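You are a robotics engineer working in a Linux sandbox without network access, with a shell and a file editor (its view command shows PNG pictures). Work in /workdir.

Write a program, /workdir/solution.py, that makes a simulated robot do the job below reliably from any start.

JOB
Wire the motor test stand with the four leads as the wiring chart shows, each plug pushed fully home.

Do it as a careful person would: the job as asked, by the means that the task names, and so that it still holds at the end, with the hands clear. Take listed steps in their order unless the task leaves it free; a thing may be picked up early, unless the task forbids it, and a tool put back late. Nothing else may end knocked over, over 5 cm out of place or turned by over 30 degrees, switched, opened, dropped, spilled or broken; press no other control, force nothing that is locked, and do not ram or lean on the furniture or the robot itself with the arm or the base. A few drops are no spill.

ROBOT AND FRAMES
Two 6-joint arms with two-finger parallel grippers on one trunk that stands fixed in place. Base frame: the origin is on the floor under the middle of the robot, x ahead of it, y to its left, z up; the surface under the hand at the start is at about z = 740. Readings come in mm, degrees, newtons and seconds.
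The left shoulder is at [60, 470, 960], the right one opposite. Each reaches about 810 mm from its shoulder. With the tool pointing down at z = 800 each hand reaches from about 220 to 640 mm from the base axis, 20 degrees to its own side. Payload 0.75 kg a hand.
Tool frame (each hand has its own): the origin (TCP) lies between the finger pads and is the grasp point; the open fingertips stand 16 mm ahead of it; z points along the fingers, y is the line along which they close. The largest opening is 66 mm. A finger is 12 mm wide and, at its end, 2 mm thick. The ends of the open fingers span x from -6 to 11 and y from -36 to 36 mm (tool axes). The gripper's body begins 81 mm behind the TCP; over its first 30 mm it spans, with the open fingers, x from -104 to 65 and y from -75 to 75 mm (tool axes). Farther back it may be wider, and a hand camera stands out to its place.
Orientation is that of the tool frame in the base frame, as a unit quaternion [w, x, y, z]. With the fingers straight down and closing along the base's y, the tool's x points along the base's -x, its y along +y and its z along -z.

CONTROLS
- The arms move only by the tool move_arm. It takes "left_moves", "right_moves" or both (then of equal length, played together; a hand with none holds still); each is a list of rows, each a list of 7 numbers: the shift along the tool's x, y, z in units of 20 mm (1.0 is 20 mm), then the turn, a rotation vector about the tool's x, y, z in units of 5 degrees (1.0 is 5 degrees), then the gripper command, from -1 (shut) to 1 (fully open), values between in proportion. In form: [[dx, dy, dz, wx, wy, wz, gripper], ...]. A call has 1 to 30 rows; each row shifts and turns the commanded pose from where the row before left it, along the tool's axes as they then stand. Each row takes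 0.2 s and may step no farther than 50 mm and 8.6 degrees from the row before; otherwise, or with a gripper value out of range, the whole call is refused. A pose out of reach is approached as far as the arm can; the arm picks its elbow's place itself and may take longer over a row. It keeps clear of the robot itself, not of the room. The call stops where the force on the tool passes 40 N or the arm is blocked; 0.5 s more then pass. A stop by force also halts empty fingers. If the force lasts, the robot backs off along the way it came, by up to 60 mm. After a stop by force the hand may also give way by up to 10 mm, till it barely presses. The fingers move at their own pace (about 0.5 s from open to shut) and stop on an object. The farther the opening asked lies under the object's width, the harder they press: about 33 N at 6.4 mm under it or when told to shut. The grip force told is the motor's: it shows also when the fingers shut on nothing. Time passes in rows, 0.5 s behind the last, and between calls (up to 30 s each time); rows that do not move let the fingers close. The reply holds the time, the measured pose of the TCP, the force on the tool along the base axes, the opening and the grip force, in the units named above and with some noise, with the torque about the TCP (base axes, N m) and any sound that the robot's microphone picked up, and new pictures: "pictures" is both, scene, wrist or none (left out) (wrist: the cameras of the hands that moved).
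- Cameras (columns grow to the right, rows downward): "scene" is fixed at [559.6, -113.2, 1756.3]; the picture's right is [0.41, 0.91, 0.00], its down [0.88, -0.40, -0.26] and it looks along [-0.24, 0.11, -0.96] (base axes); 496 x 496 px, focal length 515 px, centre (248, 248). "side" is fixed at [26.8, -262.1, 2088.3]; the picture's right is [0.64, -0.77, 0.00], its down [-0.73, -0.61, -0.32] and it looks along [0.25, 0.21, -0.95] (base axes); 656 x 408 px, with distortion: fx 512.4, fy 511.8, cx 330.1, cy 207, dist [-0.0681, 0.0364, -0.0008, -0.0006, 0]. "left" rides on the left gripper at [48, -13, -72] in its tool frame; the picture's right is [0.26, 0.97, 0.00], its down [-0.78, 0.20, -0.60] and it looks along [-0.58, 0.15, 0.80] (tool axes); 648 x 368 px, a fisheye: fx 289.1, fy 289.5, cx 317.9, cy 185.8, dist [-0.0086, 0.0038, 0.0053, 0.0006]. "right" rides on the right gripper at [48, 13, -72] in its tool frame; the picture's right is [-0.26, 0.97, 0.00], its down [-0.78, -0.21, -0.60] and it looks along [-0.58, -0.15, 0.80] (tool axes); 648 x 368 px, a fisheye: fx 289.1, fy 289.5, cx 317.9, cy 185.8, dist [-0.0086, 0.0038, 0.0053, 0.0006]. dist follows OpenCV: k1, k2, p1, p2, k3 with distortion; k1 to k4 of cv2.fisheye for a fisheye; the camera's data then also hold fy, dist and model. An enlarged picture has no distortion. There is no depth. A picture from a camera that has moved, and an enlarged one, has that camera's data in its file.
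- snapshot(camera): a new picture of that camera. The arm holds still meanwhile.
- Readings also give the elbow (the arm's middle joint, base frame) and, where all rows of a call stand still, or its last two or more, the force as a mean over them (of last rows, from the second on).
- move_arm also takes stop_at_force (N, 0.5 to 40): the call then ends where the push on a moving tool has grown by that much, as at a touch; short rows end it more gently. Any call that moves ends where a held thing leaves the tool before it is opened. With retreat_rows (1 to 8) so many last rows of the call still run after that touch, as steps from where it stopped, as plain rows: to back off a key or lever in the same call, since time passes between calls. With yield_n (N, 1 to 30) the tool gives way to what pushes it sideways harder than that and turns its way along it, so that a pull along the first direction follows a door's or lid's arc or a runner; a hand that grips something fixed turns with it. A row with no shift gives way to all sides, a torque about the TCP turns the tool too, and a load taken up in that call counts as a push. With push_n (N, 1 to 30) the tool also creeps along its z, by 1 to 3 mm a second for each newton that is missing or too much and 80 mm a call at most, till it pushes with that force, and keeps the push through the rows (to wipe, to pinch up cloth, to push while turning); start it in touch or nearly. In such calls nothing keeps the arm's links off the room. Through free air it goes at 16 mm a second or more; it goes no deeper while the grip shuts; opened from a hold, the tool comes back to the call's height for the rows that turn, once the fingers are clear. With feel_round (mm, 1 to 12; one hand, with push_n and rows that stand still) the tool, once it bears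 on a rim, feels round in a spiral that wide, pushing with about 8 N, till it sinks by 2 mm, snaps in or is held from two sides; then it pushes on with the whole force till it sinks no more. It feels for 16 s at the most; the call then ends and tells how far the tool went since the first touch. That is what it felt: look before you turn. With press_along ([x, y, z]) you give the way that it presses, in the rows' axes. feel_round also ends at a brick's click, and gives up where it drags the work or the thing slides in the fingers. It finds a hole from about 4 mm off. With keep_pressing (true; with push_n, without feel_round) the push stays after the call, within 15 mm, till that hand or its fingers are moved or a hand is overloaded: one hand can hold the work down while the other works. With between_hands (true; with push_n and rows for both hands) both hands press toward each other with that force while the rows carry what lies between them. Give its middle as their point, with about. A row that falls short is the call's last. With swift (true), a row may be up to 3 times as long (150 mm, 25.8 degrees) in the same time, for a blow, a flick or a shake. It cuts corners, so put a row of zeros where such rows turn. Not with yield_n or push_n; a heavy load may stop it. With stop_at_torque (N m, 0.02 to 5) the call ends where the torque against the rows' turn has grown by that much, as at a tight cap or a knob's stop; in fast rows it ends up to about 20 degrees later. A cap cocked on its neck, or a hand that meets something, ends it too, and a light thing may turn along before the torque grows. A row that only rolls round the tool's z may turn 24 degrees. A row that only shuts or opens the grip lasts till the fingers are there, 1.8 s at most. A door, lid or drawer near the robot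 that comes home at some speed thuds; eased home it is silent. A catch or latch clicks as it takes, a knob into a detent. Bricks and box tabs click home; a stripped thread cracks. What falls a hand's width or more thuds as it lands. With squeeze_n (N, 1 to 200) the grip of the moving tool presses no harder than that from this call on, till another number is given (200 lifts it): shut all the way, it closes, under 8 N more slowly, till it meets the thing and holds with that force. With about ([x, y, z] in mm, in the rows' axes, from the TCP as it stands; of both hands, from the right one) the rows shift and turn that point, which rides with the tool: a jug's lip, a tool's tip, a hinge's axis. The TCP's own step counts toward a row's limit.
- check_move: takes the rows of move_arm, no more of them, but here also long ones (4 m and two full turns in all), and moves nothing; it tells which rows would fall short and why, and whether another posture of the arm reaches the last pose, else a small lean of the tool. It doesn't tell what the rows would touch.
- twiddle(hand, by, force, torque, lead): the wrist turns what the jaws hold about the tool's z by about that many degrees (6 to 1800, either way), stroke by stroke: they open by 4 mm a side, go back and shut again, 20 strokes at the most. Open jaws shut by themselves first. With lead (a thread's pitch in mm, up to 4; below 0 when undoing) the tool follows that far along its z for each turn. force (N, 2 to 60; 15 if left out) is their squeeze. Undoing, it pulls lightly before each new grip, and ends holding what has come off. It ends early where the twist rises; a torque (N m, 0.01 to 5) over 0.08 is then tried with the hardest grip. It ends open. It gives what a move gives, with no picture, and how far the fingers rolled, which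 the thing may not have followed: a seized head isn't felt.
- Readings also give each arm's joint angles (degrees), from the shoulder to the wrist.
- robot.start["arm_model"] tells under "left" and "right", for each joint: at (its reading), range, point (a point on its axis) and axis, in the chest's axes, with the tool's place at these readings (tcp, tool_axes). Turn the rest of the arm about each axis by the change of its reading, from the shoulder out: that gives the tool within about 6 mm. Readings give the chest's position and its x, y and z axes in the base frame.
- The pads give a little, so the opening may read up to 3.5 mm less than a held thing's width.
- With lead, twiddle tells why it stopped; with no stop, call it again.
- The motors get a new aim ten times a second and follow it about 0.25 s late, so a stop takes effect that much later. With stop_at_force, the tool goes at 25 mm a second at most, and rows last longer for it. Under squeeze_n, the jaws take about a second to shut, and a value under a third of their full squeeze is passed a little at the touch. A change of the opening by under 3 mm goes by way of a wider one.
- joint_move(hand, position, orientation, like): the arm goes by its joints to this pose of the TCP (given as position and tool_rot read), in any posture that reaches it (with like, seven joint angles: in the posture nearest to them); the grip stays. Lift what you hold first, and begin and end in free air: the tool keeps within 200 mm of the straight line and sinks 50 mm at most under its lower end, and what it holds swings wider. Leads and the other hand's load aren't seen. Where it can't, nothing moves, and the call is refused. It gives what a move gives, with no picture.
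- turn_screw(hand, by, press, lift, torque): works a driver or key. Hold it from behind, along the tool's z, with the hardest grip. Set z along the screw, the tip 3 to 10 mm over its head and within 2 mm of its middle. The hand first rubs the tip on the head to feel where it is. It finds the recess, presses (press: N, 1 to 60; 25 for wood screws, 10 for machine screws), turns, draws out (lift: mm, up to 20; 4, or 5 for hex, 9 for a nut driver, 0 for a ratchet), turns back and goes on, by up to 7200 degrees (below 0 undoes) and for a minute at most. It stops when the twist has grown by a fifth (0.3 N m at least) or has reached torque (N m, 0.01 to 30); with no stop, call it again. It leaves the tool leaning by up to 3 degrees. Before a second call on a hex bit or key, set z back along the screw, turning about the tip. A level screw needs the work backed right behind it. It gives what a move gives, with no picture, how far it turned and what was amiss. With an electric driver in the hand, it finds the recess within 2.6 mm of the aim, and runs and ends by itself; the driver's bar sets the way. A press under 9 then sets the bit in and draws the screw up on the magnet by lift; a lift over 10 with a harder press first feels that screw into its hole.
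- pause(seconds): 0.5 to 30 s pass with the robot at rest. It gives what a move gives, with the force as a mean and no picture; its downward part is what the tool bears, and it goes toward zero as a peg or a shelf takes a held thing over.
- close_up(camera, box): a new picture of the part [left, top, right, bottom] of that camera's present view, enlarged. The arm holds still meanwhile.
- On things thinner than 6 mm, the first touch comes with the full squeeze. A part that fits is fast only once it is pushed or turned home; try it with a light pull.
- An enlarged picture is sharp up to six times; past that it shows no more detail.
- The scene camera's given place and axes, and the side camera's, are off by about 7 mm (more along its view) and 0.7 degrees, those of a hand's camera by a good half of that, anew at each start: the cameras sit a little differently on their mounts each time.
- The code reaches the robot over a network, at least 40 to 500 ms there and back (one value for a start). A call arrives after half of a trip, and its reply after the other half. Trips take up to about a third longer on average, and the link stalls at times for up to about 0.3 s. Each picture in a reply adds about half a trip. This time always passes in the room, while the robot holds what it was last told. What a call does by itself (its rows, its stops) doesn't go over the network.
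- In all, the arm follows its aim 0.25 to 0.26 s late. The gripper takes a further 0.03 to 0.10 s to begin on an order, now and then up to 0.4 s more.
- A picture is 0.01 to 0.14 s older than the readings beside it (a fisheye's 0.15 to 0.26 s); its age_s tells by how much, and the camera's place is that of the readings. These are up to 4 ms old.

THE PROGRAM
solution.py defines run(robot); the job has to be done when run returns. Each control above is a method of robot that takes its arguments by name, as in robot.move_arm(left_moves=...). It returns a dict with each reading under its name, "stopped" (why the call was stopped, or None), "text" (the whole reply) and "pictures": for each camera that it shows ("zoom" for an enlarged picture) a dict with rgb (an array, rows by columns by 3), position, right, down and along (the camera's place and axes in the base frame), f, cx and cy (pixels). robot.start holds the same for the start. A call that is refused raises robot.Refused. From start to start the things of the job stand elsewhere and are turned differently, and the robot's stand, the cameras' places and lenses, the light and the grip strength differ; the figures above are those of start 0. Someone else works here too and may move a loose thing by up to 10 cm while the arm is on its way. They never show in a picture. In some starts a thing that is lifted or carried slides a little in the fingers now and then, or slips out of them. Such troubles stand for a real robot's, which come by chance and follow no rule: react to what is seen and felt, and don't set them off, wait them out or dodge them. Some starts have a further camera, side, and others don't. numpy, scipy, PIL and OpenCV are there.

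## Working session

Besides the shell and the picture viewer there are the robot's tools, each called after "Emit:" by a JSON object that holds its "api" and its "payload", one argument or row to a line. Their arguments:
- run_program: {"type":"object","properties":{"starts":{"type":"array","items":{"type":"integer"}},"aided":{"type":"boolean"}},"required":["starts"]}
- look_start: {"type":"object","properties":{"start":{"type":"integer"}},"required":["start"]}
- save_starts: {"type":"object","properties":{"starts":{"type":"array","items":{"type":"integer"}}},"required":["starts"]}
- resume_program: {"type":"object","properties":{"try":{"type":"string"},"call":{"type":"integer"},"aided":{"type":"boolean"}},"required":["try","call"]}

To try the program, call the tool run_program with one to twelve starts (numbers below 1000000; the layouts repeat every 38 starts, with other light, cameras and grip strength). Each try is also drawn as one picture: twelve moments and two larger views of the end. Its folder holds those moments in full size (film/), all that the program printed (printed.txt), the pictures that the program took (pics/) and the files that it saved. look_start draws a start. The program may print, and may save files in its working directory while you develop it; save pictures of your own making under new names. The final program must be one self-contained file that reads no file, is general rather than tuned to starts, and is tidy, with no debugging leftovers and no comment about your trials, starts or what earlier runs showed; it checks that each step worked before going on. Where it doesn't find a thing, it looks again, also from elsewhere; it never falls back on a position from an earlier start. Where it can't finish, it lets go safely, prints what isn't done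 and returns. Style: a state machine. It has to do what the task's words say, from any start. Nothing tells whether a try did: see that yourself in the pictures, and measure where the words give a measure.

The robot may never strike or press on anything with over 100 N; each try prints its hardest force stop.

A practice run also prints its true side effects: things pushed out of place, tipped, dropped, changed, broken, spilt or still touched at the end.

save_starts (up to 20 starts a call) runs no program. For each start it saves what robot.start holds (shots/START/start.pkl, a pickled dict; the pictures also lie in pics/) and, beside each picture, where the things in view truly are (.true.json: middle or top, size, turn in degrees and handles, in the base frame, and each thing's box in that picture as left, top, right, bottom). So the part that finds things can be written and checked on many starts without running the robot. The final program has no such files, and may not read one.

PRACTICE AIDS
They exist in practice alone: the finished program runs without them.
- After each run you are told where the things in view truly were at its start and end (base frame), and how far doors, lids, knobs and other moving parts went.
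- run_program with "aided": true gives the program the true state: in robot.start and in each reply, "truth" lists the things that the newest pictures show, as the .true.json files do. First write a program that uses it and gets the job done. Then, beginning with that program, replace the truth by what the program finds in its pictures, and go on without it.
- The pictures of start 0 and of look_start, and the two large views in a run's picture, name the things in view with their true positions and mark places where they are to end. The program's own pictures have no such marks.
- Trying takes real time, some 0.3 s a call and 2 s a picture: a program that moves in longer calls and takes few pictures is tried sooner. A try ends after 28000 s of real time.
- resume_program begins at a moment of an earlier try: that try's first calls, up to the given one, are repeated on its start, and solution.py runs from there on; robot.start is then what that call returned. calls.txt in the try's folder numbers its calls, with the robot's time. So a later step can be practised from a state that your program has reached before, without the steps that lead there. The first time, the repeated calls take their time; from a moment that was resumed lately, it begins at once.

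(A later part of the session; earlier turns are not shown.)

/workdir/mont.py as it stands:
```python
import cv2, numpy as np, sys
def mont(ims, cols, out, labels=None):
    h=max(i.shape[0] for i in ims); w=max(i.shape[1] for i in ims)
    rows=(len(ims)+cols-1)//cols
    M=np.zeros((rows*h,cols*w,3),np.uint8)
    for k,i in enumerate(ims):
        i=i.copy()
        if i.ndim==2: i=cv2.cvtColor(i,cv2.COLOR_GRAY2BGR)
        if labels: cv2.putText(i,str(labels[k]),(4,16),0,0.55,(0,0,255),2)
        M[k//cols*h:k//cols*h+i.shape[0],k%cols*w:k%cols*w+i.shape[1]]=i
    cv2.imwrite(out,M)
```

View /workdir/v/sc0.png

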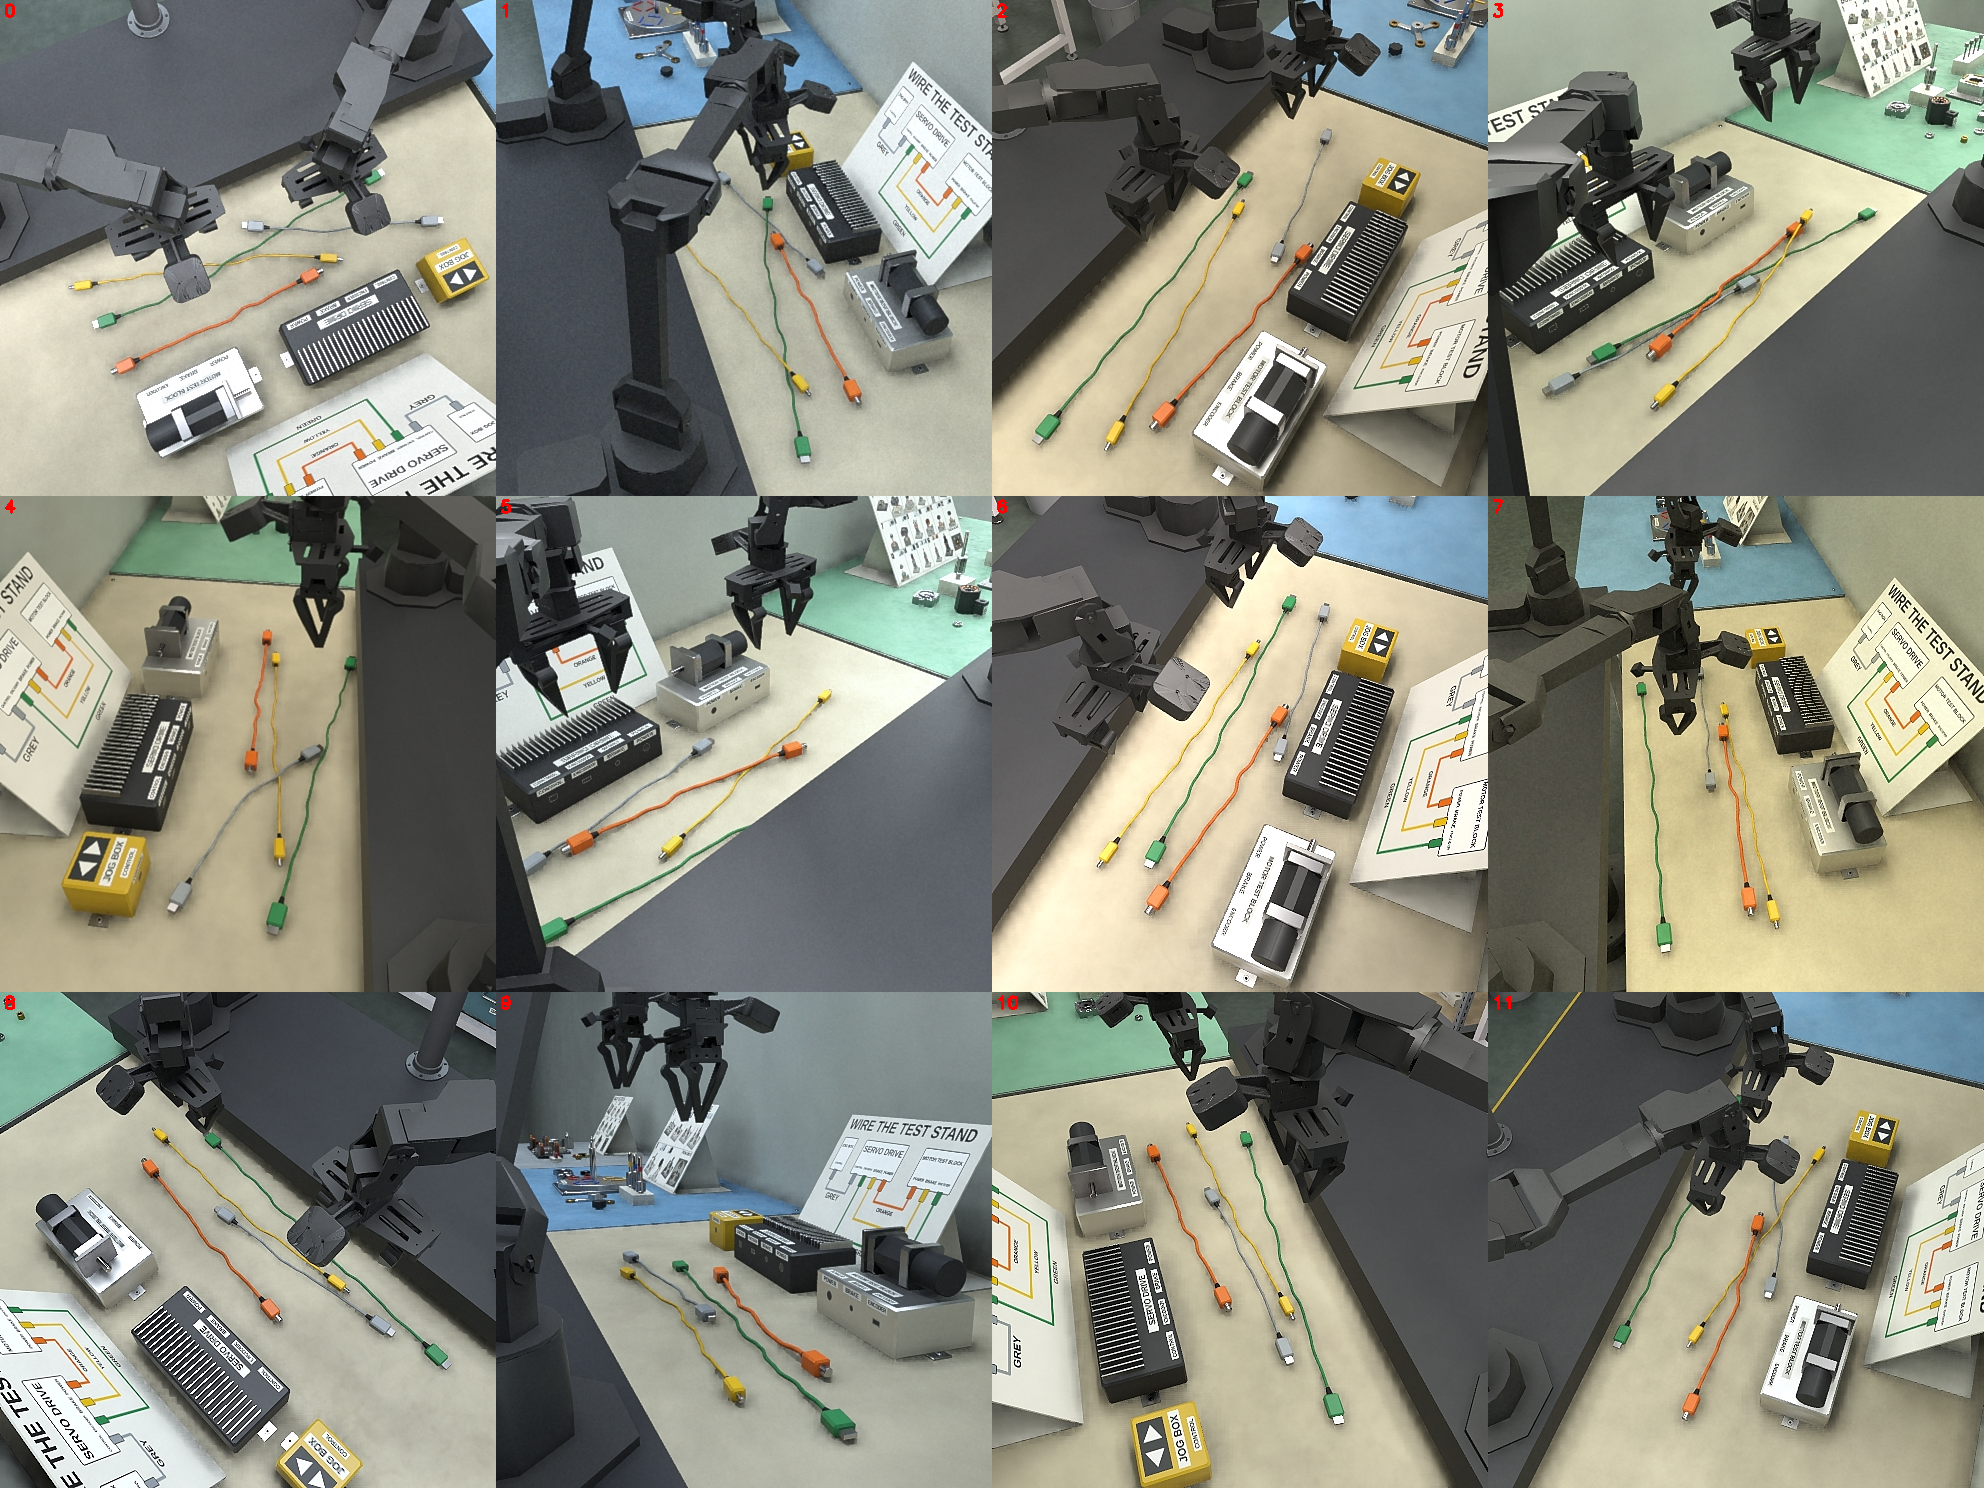

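View /workdir/v/sc1.png

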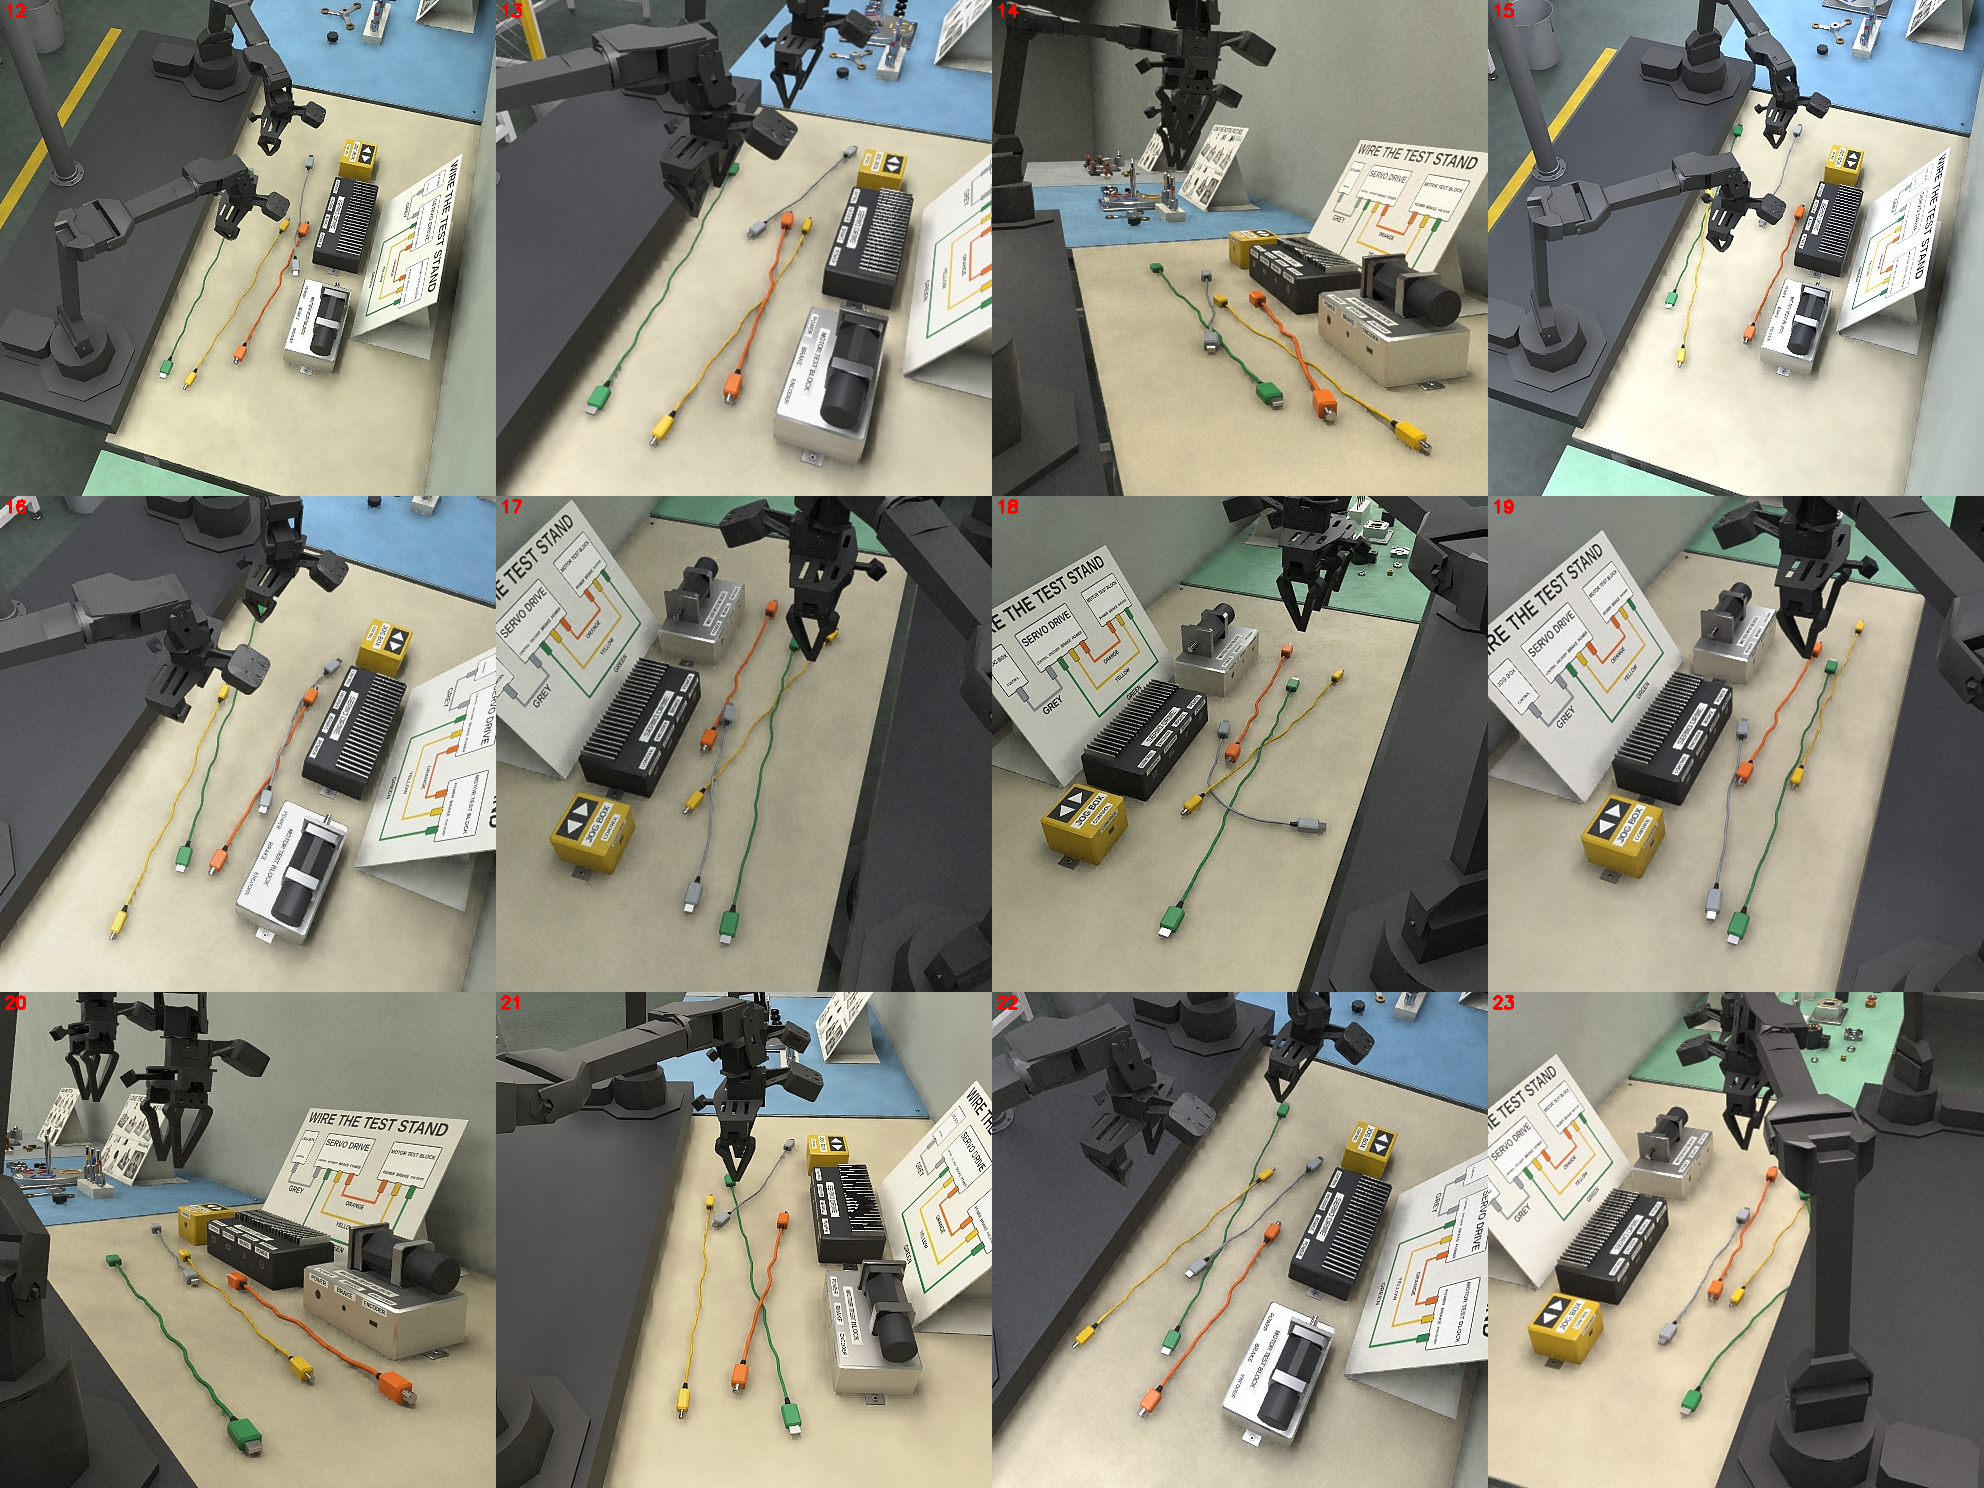

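```bash
cd /workdir; python3 -c "
import json,glob,pickle
for k in range(38):
    T={}
    for f in sorted(glob.glob(f'shots/{k}/pics/*.true.json')):
        for t in json.load(open(f))['things']:
            T[(t['name'],tuple(t['centre']))]=t
    d=pickle.load(open(f'shots/{k}/start.pkl','rb'))
    s=''
    for (n,c),t in sorted(T.items()):
        if 'plug' in n: s+=f' {n[:3]}{int(c[0])},{int(c[1])},{int(c[2])}/{int(t[\"yaw\"])}'
    ch=[(t['centre'],t['yaw']) for (n,c),t in T.items() if 'chart' in n]
    print(k,s,ch,'side' in d['pictures'], d['arm_model']['left']['point'][1], d['chest position'])
print(set(n for n,c in T))
"
```

```text
0  gre281,292,747/4 gre323,-330,747/175 gre272,15,748/150 gre418,349,748/-23 ora414,78,750/1 ora420,-328,750/-179 yel237,-347,748/164 yel401,129,748/-31 [([736.0, -4.0, 873.0], -90.0)] True [60.0, 470.0, 0.0] [0.0, 0.0, 959.9]
1  gre285,-466,747/170 gre427,141,747/-21 gre355,261,748/15 gre455,-90,748/-164 ora404,-392,750/180 ora404,14,750/0 yel201,139,748/14 yel327,-351,748/-166 [([731.0, 0.0, 873.0], -89.0)] True [60.0, 470.0, 0.0] [-0.1, 0.1, 959.9]
2  gre249,211,747/2 gre274,-413,747/-178 gre334,427,748/11 gre407,70,748/-168 ora414,-304,750/175 ora450,100,750/-5 yel282,133,748/10 yel369,-366,748/-170 [([723.0, 41.0, 873.0], -91.0)] True [60.0, 470.0, 0.0] [0.1, -0.2, 959.9]
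3  gre291,-458,747/172 gre403,157,747/-10 gre336,-122,748/170 gre401,238,748/-10 ora342,94,751/6 ora369,-311,750/179 yel269,154,748/6 yel365,-340,770/-167 [([718.0, 57.0, 873.0], -91.0)] True [60.0, 470.0, 0.0] [0.0, 0.0, 960.0]
4  gre186,-273,747/171 gre289,343,747/-9 gre255,17,749/136 gre425,331,748/-16 ora360,60,750/2 ora375,-346,750/-178 yel294,237,748/6 yel348,-266,748/-174 [] True [60.0, 470.0, 0.0] [-0.0, -0.1, 960.2]
5  gre189,-252,747/171 gre292,365,747/-9 gre408,323,748/5 gre439,-41,748/-175 ora313,-141,751/162 ora395,255,750/-6 yel291,167,748/11 yel387,-329,748/-169 [([732.0, 71.0, 873.0], -89.0)] True [60.0, 470.0, 0.0] [-0.1, 0.0, 960.1]
6  gre329,410,747/0 gre331,-215,747/-180 gre407,412,748/6 gre446,49,748/-174 ora369,-280,750/173 ora419,123,750/-7 yel261,-247,748/175 yel308,257,748/-5 [([727.0, 78.0, 873.0], -89.0)] True [60.0, 470.0, 0.0] [0.1, 0.0, 959.9]
7  gre248,241,747/1 gre262,-383,747/-179 gre376,-85,748/177 gre397,279,748/-3 ora405,-350,750/178 ora423,56,750/-3 yel437,129,748/0 yel441,-377,748/-180 [] True [60.0, 470.0, 0.0] [-0.1, -0.0, 960.0]
8  gre204,-228,747/176 gre248,395,747/-4 gre274,296,748/6 gre314,-67,748/-174 ora348,-260,750/174 ora392,143,750/-6 yel267,190,748/5 yel276,-316,748/179 [] True [60.0, 470.0, 0.0] [-0.1, -0.2, 959.8]
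9  gre384,-393,747/177 gre410,231,747/-2 gre340,321,748/10 gre368,-42,748/-179 ora428,-265,750/-177 ora455,140,750/-8 yel310,213,748/11 yel317,-289,748/176 [] True [60.0, 470.0, 0.0] [-0.0, -0.2, 960.0]
10  gre226,-296,747/175 gre283,326,747/-5 gre320,217,748/0 gre345,-146,748/-171 ora388,98,750/6 ora431,-306,750/-174 yel289,144,748/5 yel335,-360,748/-175 [] True [60.0, 470.0, 0.0] [-0.1, -0.1, 959.9]
11  gre200,-277,747/180 gre204,348,747/0 gre345,262,748/5 gre427,-89,748/-176 ora357,46,751/5 ora369,-359,750/178 yel327,-233,748/169 yel426,263,748/-12 [([724.0, 30.0, 873.0], -89.0)] True [60.0, 470.0, 0.0] [-0.1, -0.0, 960.0]
12  gre222,-418,747/178 gre238,207,747/-2 gre393,300,748/5 gre444,-61,750/-164 ora378,-335,750/172 ora435,67,750/-8 yel285,-430,748/169 yel383,66,748/-11 [([718.0, -4.0, 873.0], -90.0)] True [60.0, 470.0, 0.0] [0.1, -0.0, 960.0]
13  gre201,328,747/2 gre222,-297,747/-178 gre319,138,748/161 gre441,482,748/-20 ora371,189,750/4 ora402,-216,750/-176 yel331,-310,748/171 yel411,189,748/0 [([727.0, 109.0, 873.0], -88.0)] True [60.0, 470.0, 0.0] [0.2, 0.0, 959.9]
14  gre359,323,747/3 gre388,-301,747/-177 gre361,-125,749/166 gre444,230,748/-13 ora435,-351,751/169 ora488,50,750/0 yel426,65,748/7 yel494,-436,748/-173 [([767.0, 93.0, 873.0], -88.0)] True [60.0, 470.0, 0.0] [-0.2, 0.3, 960.1]
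15  gre192,393,747/3 gre226,-231,747/-177 gre360,449,748/1 gre364,84,748/-179 ora437,-264,750/178 ora450,142,750/-2 yel197,125,748/14 yel307,-369,748/-167 [([722.0, 24.0, 873.0], -89.0)] True [60.0, 470.0, 0.0] [0.0, 0.0, 960.1]
16  gre221,337,747/13 gre359,-272,747/-167 gre441,248,748/-18 gre442,-112,749/-170 ora416,-254,750/178 ora428,152,750/-2 yel258,86,748/7 yel317,-417,748/-173 [([718.0, 59.0, 873.0], -87.0)] True [60.0, 470.0, 0.0] [0.0, -0.2, 960.0]
17  gre338,441,747/5 gre392,-182,747/-179 gre401,415,748/5 gre463,56,753/-169 ora469,-273,750/179 ora478,133,750/-1 yel324,-226,748/165 yel459,261,748/-15 [] True [60.0, 470.0, 0.0] [-0.1, 0.1, 960.1]
18  gre384,462,747/2 gre412,-162,747/-177 gre258,224,748/104 gre486,42,748/-167 ora442,112,750/4 ora468,-293,750/-176 yel330,-234,748/169 yel455,256,748/-13 [] True [60.0, 470.0, 0.0] [-0.1, -0.0, 960.0]
19  gre320,389,747/1 gre331,-235,747/-179 gre364,368,748/13 gre444,13,748/-167 ora376,-280,750/176 ora404,125,750/-4 yel302,-404,748/178 yel316,102,748/-2 [] True [60.0, 470.0, 0.0] [-0.2, 0.1, 960.0]
20  gre294,-382,747/175 gre352,241,747/-5 gre435,72,748/170 gre503,431,748/-11 ora477,-383,750/178 ora492,23,750/-2 yel414,-295,748/173 yel477,207,748/-8 [] True [60.0, 470.0, 0.0] [-0.0, 0.1, 960.0]
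21  gre294,249,747/11 gre416,-364,747/-169 gre284,89,748/148 gre441,417,748/-21 ora338,-303,750/171 ora416,96,750/-11 yel256,161,748/0 yel258,-345,748/-180 [([723.0, 14.0, 873.0], -92.0)] True [60.0, 470.0, 0.0] [0.1, -0.0, 959.8]
22  gre301,382,747/4 gre344,-242,747/-177 gre315,-92,749/161 gre429,255,748/-18 ora364,-350,750/173 ora416,53,750/-7 yel200,-301,748/167 yel345,183,748/-21 [([726.0, 51.0, 873.0], -87.0)] True [60.0, 470.0, 0.0] [0.0, 0.0, 960.1]
23  gre237,-215,750/-157 gre279,386,747/-5 gre339,-99,748/177 gre367,265,748/-5 ora322,-265,750/-179 ora322,142,750/0 yel196,-355,748/173 yel280,144,748/-9 [] True [60.0, 470.0, 0.0] [0.1, -0.1, 960.0]
24  gre337,251,747/4 gre364,-372,747/-172 gre405,255,748/12 gre477,-103,748/-169 ora390,-306,750/177 ora424,99,750/-6 yel287,-386,748/176 yel325,119,748/-4 [] True [60.0, 470.0, 0.0] [0.1, -0.1, 960.1]
25  gre285,303,747/9 gre382,-315,747/-171 gre481,391,748/3 gre500,26,748/-177 ora464,-71,750/-1 ora523,-471,750/-162 yel310,-289,748/175 yel362,213,748/-3 [] True [60.0, 470.0, 0.0] [-0.1, 0.1, 960.0]
26  gre258,216,747/8 gre324,-403,747/-174 gre324,-89,751/-162 gre329,270,748/-9 ora394,57,750/6 ora434,-347,750/-174 yel192,203,748/11 yel291,-293,748/-169 [([719.0, 14.0, 873.0], -89.0)] True [60.0, 470.0, 0.0] [0.1, 0.0, 960.1]
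27  gre206,-221,747/175 gre299,392,747/-4 gre351,-30,748/172 gre432,325,748/-13 ora393,76,750/11 ora477,-321,750/-168 yel235,-303,748/178 yel250,197,748/1 [([723.0, 101.0, 873.0], -87.0)] True [60.0, 470.0, 0.0] [-0.1, 0.1, 959.9]
28  gre315,-246,747/171 gre415,371,747/-9 gre296,342,748/10 gre337,-20,748/-173 ora425,46,750/2 ora442,-359,750/-178 yel409,-446,748/-174 yel456,55,748/-6 [] True [60.0, 470.0, 0.0] [0.1, -0.0, 960.1]
29  gre255,227,747/9 gre349,-390,747/-171 gre301,321,748/8 gre345,-40,748/-175 ora360,-297,750/177 ora382,108,750/-3 yel253,-345,748/173 yel312,158,748/-4 [([735.0, -20.0, 873.0], -91.0)] True [60.0, 470.0, 0.0] [-0.0, -0.1, 960.0]
30  gre295,-381,747/169 gre419,232,747/-11 gre413,351,748/12 gre492,-5,748/-167 ora408,-364,750/179 ora414,42,750/-1 yel239,-359,748/167 yel357,133,748/-14 [] True [60.0, 470.0, 0.0] [0.0, 0.0, 960.0]
31  gre275,246,747/6 gre336,-376,747/-174 gre288,-102,752/171 gre323,260,748/1 ora353,-263,750/169 ora432,135,750/-11 yel294,-360,748/173 yel370,140,748/-9 [([730.0, -9.0, 873.0], -91.0)] True [60.0, 470.0, 0.0] [0.1, 0.0, 960.0]
32  gre231,278,747/4 gre278,-345,747/-176 gre355,-92,749/177 gre404,269,748/-6 ora452,-301,750/179 ora459,105,750/-1 yel332,327,748/5 yel394,-175,748/-175 [] True [60.0, 470.0, 0.0] [-0.1, -0.1, 960.0]
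33  gre287,-131,747/173 gre368,488,747/-7 gre472,331,748/2 gre482,-33,748/-178 ora385,-233,750/170 ora457,167,750/-10 yel343,-240,748/178 yel358,266,748/-2 [([775.0, 169.0, 873.0], -91.0)] True [60.0, 470.0, 0.0] [-0.1, 0.0, 960.0]
34  gre337,-461,747/180 gre365,163,747/-3 gre286,-96,748/171 gre318,266,748/5 ora429,-33,750/1 ora433,-439,750/-179 yel269,116,748/10 yel361,-381,748/-163 [([719.0, 2.0, 873.0], -89.0)] True [60.0, 470.0, 0.0] [-0.2, -0.1, 960.0]
35  gre211,-227,747/174 gre268,395,747/-10 gre284,318,748/7 gre351,-41,748/-167 ora406,-378,750/177 ora424,28,750/-3 yel310,-210,748/173 yel370,293,748/-7 [] True [60.0, 470.0, 0.0] [0.1, -0.0, 960.0]
36  gre267,319,747/9 gre363,-299,747/-171 gre419,301,748/-4 gre455,-60,748/-170 ora390,-380,750/155 ora461,10,750/7 yel370,68,748/8 yel440,-433,748/-172 [([730.0, 12.0, 873.0], -91.0)] True [60.0, 470.0, 0.0] [0.2, -0.0, 960.1]
37  gre237,-333,747/179 gre245,292,747/-1 gre384,-115,748/160 gre465,240,748/-11 ora428,-240,750/174 ora493,161,750/-13 yel382,-419,748/176 yel415,85,748/-4 [] True [60.0, 470.0, 0.0] [0.1, 0.0, 960.1]
{'orange lead', 'green plug', 'grey lead', 'grey plug', 'green lead', 'yellow lead', 'orange plug', 'yellow plug'}
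```

```bash
cd /workdir; cat > solution.py <<'E'
import numpy as np, time, pickle
from scipy.spatial.transform import Rotation as Rot
def q2R(q): return Rot.from_quat([q[1],q[2],q[3],q[0]]).as_matrix()
def run(robot):
    s=robot.start
    print(s.get('truth'))
    print([a for a in dir(robot) if not a.startswith('_')])
    r=robot.close_up(camera='scene',box=[0,0,496,496])
    print(r['text']); print({k:(v if k!='rgb' else v.shape) for k,v in r['pictures']['zoom'].items()})
    r=robot.close_up(camera='scene',box=[150,0,450,300])
    r=robot.close_up(camera='scene',box=[300,200,496,396])
    r=robot.close_up(camera='scene',box=[200,250,300,350])
    print(r['text']); print({k:(v if k!='rgb' else v.shape) for k,v in r['pictures']['zoom'].items()})
    r=robot.close_up(camera='scene',box=[350,100,496,246])
    r=robot.close_up(camera='scene',box=[200,330,390,470])
    r=robot.close_up(camera='left',box=[200,50,450,250])
    print(r['text']); print({k:(v if k!='rgb' else v.shape) for k,v in r['pictures']['zoom'].items()})
    r=robot.close_up(camera='left',box=[0,0,648,368])
    print(r['text']); print({k:(v if k!='rgb' else v.shape) for k,v in r['pictures']['zoom'].items()})
    r=robot.move_arm(left_moves=[[0,0,0.5,0,0,0,0]]*3)
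    print(r['text']); print(r.keys())
    r=robot.check_move(left_moves=[[0,0,10,0,0,0,0],[-40,0,0,0,0,0,0]])
    print(r)
E
```

```text
(no output)
```

Emit:
{"api": "run_program", "payload": {
  "starts": [9],
  "aided": true
}}

```text
start 9: the program ran to its end; ended at 6 s after 10 calls; force stops 0; side effects: none; picture: runs/003_start9/film.png
truly, at the start (base frame, mm): orange lead middle [433.0, -62.0, 745.0]; orange plug middle [455.0, 140.0, 750.0], turned -8.0 degrees; orange plug middle [428.0, -265.0, 750.0], turned -177.0 degrees; grey lead middle [362.0, 140.0, 744.0]; grey plug middle [340.0, 321.0, 748.0], turned 10.0 degrees; grey plug middle [368.0, -42.0, 748.0], turned -179.0 degrees; yellow lead middle [330.0, -37.0, 743.0]; yellow plug middle [310.0, 213.0, 748.0], turned 11.0 degrees; yellow plug middle [317.0, -289.0, 748.0], turned 176.0 degrees; green lead middle [398.0, -81.0, 743.0]; green plug middle [410.0, 231.0, 747.0], turned -2.0 degrees; green plug middle [384.0, -393.0, 747.0], turned 177.0 degrees
truly, at the end (base frame, mm): orange lead middle [433.0, -62.0, 745.0]; orange plug middle [455.0, 140.0, 750.0], turned -8.0 degrees; orange plug middle [428.0, -265.0, 750.0], turned -177.0 degrees; grey lead middle [362.0, 140.0, 744.0]; grey plug middle [340.0, 321.0, 748.0], turned 10.0 degrees; grey plug middle [368.0, -42.0, 748.0], turned -179.0 degrees; yellow lead middle [330.0, -37.0, 743.0]; yellow plug middle [310.0, 213.0, 748.0], turned 11.0 degrees; yellow plug middle [317.0, -289.0, 748.0], turned 176.0 degrees; green lead middle [398.0, -81.0, 743.0]; green plug middle [410.0, 231.0, 747.0], turned -2.0 degrees; green plug middle [384.0, -393.0, 747.0], turned 177.0 degrees
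ition', 'right_tool_rot', 'right_contact_force', 'right_torque', 'right_gripper_width', 'right_grip_force', 'right_joint angles', 'right_elbow', "left joints allow a turn about the tool's z of", 'chest position', 'chest axes', 'truth', 'pictures'])
{'stopped': None, 'text': 'left hand would fall short: row 2 (row 2: joint 2 at its end (1 is at the shoulder); short by 531.0 mm and 0.0 degrees; no clear posture reaches the last pose from here)', 'left hand would fall short': 'row 2 (row 2: joint 2 at its end (1 is at the shoulder); short by 531.0 mm and 0.0 degrees; no clear posture reaches the last pose from here)', 'truth': [{'name': 'orange lead', 'centre': [433.0, -62.0, 745.0], 'corners': [[426.0, -232.0, 750.0], [426.0, -232.0, 750.0], [450.0, 107.0, 750.0], [450.0, 107.0, 750.0]], 'top_z': 751.0}, {'name': 'orange plug', 'centre': [455.0, 140.0, 750.0], 'size': [21.0, 21.0, 46.0], 'yaw': -8.0, 'tilt': 90, 'foot_top_z': [740.0, 761.0]}, {'name': 'orange plug', 'centre': [428.0, -265.0, 750.0], 'size': [21.0, 21.0, 46.0], 'yaw': -177.0, 'tilt': 90, 'foot_top_z': [740.0, 761.0]}, {'name': 'grey lead', 'centre': [362.0, 140.0, 744.0], 'corners': [[345.0, 289.0, 748.0], [368.0, -10.0, 748.0], [368.0, -10.0, 748.0], [345.0, 289.0, 748.0]], 'top_z': 749.0}, {'name': 'grey plug', 'centre': [340.0, 321.0, 748.0], 'size': [21.0, 17.0, 45.0], 'yaw': 10.0, 'tilt': 90, 'foot_top_z': [740.0, 757.0]}, {'name': 'grey plug', 'centre': [368.0, -42.0, 748.0], 'size': [21.0, 17.0, 45.0], 'yaw': -179.0, 'tilt': 90, 'foot_top_z': [740.0, 757.0]}, {'name': 'yellow lead', 'centre': [330.0, -37.0, 743.0], 'corners': [[316.0, 181.0, 748.0], [319.0, -257.0, 748.0], [319.0, -257.0, 748.0], [316.0, 181.0, 748.0]], 'top_z': 749.0}, {'name': 'yellow plug', 'centre': [310.0, 213.0, 748.0], 'size':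 [16.0, 16.0, 46.0], 'yaw': 11.0, 'tilt': 90, 'foot_top_z': [740.0, 756.0]}, {'name': 'yellow plug', 'centre': [317.0, -289.0, 748.0], 'size': [16.0, 16.0, 46.0], 'yaw': 176.0, 'tilt': 90, 'foot_top_z': [740.0, 756.0]}, {'name': 'green lead', 'centre': [398.0, -81.0, 743.0], 'corners': [[385.0, -361.0, 747.0], [385.0, -361.0, 747.0], [409.0, 199.0, 747.0], [409.0, 199.0, 747.0]], 'top_z': 747.0}, {'name': 'green plug', 'centre': [410.0, 231.0, 747.0], 'size': [23.0, 14.0, 45.0], 'yaw': -2.0, 'tilt': 90, 'foot_top_z': [740.0, 754.0]}, {'name': 'green plug', 'centre': [384.0, -393.0, 747.0], 'size': [23.0, 14.0, 45.0], 'yaw': 177.0, 'tilt': 90, 'foot_top_z': [740.0, 754.0]}], 'pictures': {}}
```

```bash
cd /workdir; ls -R runs/003_start9; cat runs/003_start9/calls.txt; cut -c1-700 runs/003_start9/printed.txt
```

```text
runs/003_start9:
calls.txt
film
film.png
pics
printed.txt
solution.py

runs/003_start9/film:
00_0s.png
01_0s.png
02_0s.png
03_5s.png
04_5s.png
05_5s.png
06_5s.png
07_5s.png
08_5s.png
09_6s.png
10_6s.png
11_6s.png

runs/003_start9/pics:
000_left.json
000_left.png
000_right.json
000_right.png
000_scene.json
000_scene.png
000_side.json
000_side.png
001_zoom.json
001_zoom.png
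002_zoom.json
002_zoom.png
003_zoom.json
003_zoom.png
004_zoom.json
004_zoom.png
005_zoom.json
005_zoom.png
006_zoom.json
006_zoom.png
007_zoom.json
007_zoom.png
008_zoom.json
008_zoom.png
1 0.3 s close_up
2 0.7 s close_up
3 1.2 s close_up
4 1.7 s close_up
5 2.1 s close_up
6 2.6 s close_up
7 3.2 s close_up
8 3.8 s close_up
9 5.3 s move_arm
10 5.7 s check_move
[{'name': 'orange lead', 'centre': [433.0, -62.0, 745.0], 'corners': [[426.0, -232.0, 750.0], [426.0, -232.0, 750.0], [450.0, 107.0, 750.0], [450.0, 107.0, 750.0]], 'top_z': 751.0}, {'name': 'orange plug', 'centre': [455.0, 140.0, 750.0], 'size': [21.0, 21.0, 46.0], 'yaw': -8.0, 'tilt': 90, 'foot_top_z': [740.0, 761.0]}, {'name': 'orange plug', 'centre': [428.0, -265.0, 750.0], 'size': [21.0, 21.0, 46.0], 'yaw': -177.0, 'tilt': 90, 'foot_top_z': [740.0, 761.0]}, {'name': 'grey lead', 'centre': [362.0, 140.0, 744.0], 'corners': [[345.0, 289.0, 748.0], [368.0, -10.0, 748.0], [368.0, -10.0, 748.0], [345.0, 289.0, 748.0]], 'top_z': 749.0}, {'name': 'grey plug', 'centre': [340.0, 321.0, 748.0], '
['Refused', 'start']
1.00 times; it has an f, cx and cy of its own
{'position': array([  73. , -902.6, 1064.2]), 'right': array([ 0.9301, -0.3673,  0.    ]), 'down': array([-0.0807, -0.2043, -0.9756]), 'along': array([ 0.3583,  0.9074, -0.2196]), 'f': 681.4, 'cx': 248.0, 'cy': 248.0, 'age_s': 0.051, 'rgb': (496, 496, 3)}
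4.96 times; it has an f, cx and cy of its own
{'position': array([  73. , -902.6, 1064.2]), 'right': array([ 0.9301, -0.3673,  0.    ]), 'down': array([-0.0807, -0.2043, -0.9756]), 'along': array([ 0.3583,  0.9074, -0.2196]), 'f': 3379.6, 'cx': 238.1, 'cy': -9.9, 'age_s': 0.063, 'rgb': (496, 496, 3)}
2.22 times; it has an f, cx and cy of its own
{'position': array([ 262.6,  157.5, 1146.8]), 'right': array([-0.2532,  0.9672,  0.0187]), 'down': array([0.7829, 0.1935, 0.5913]), 'along': array([ 0.5683,  0.1644, -0.8062]), 'f': 642.3, 'cx': 302.6, 'cy': 422.9, 'age_s': 0.203, 'rgb': (648, 648, 3)}
0.52 times; it has an f, cx and cy of its own
{'position': array([ 262.6,  157.5, 1146.8]), 'right': array([-0.2532,  0.9672,  0.0188]), 'down': array([0.7829, 0.1934, 0.5913]), 'along': array([ 0.5683,  0.1644, -0.8062]), 'f': 151.1, 'cx': 323.8, 'cy': 323.8, 'age_s': 0.183, 'rgb': (648, 648, 3)}
clock: 5.3
left_position: [310.6, 170.7, 1046.7]
left_tool_rot: [-0.006, 0.001, 1.0, 0.008]
left_contact_force: [3.4, -4.4, 3.3]
left_torque: [0.05, 0.1, -0.02]
left_gripper_width: 33.0
left_grip_force: 0.0
left_joint angles: [50.1, 6.7, 0.0, 84.1, 0.0, 90.3, 49.9]
left_elbow: [121.0, 398.0, 1251.0]
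right_position: [344.7, -73.7, 1035.9]
right_tool_rot: [-0.007, -0.004, 1.0, -0.01]
right_contact_force: [3.5, 2.8, 2.4]
right_torque: [-0.06, 0.09, 0.02]
right_gripper_width: 66.0
right_grip_force: 0.1
right_joint angles: [54.3, 28.5, 0.0, 53.8, 0.0, 99.1, 53.9]
right_elbow: [173.8, -310.9, 1195.0]
left joints allow a turn about the tool's z of: [220.0, -120.0]
chest position: [-0.0, -0.2, 960.0]
chest axes: [[1.0, 0.0, 0.0], [0.0, 1.0, 0.0], [0.0, 0.0, 1.0]]
dict_keys(['stopped', 'text', 'clock', 'left_position', 'left_tool_rot', 'left_contact_force', 'left_torque', 'left_gripper_width', 'left_grip_force', 'left_joint angles', 'left_elbow', 'right_position', 'right_tool_rot', 'right_contact_force', 'right_torque', 'right_gripper_width', 'right_grip_force', 'right_joint angles', 'right_elbow', "left joints allow a turn about the tool's z of", 'chest position', 'chest axes', 'truth', 'pictures'])
{'stopped': None, 'text': 'left hand would fall short: row 2 (row 2: joint 2 at its end (1 is at the shoulder); short by 531.0 mm and 0.0 degrees; no clear posture reaches the last pose from here)', 'left hand would fall short': 'row 2 (row 2: joint 2 at its end (1 is at the shoulder); short by 531.0 mm and 0.0 degrees; no clear posture reaches the last pose from here)', 'truth': [{'name': 'orange lead', 'centre': [433.0, -62.0, 745.0], 'corners': [[426.0, -232.0, 750.0], [426.0, -232.0, 750.0], [450.0, 107.0, 750.0], [450.0, 107.0, 750.0]], 'top_z': 751.0}, {'name': 'orange plug', 'centre': [455.0, 140.0, 750.0], 'size': [21.0, 21.0, 46.0], 'yaw': -8.0, 'tilt': 90, 'foot_top_z': [740.0, 761
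```

```bash
cd /workdir; python3 -c "
from mont import *
mont([cv2.imread(f'runs/003_start9/pics/00{k}_zoom.png') for k in range(3,9)],3,'v/a.png')
"
```

```text
(no output)
```

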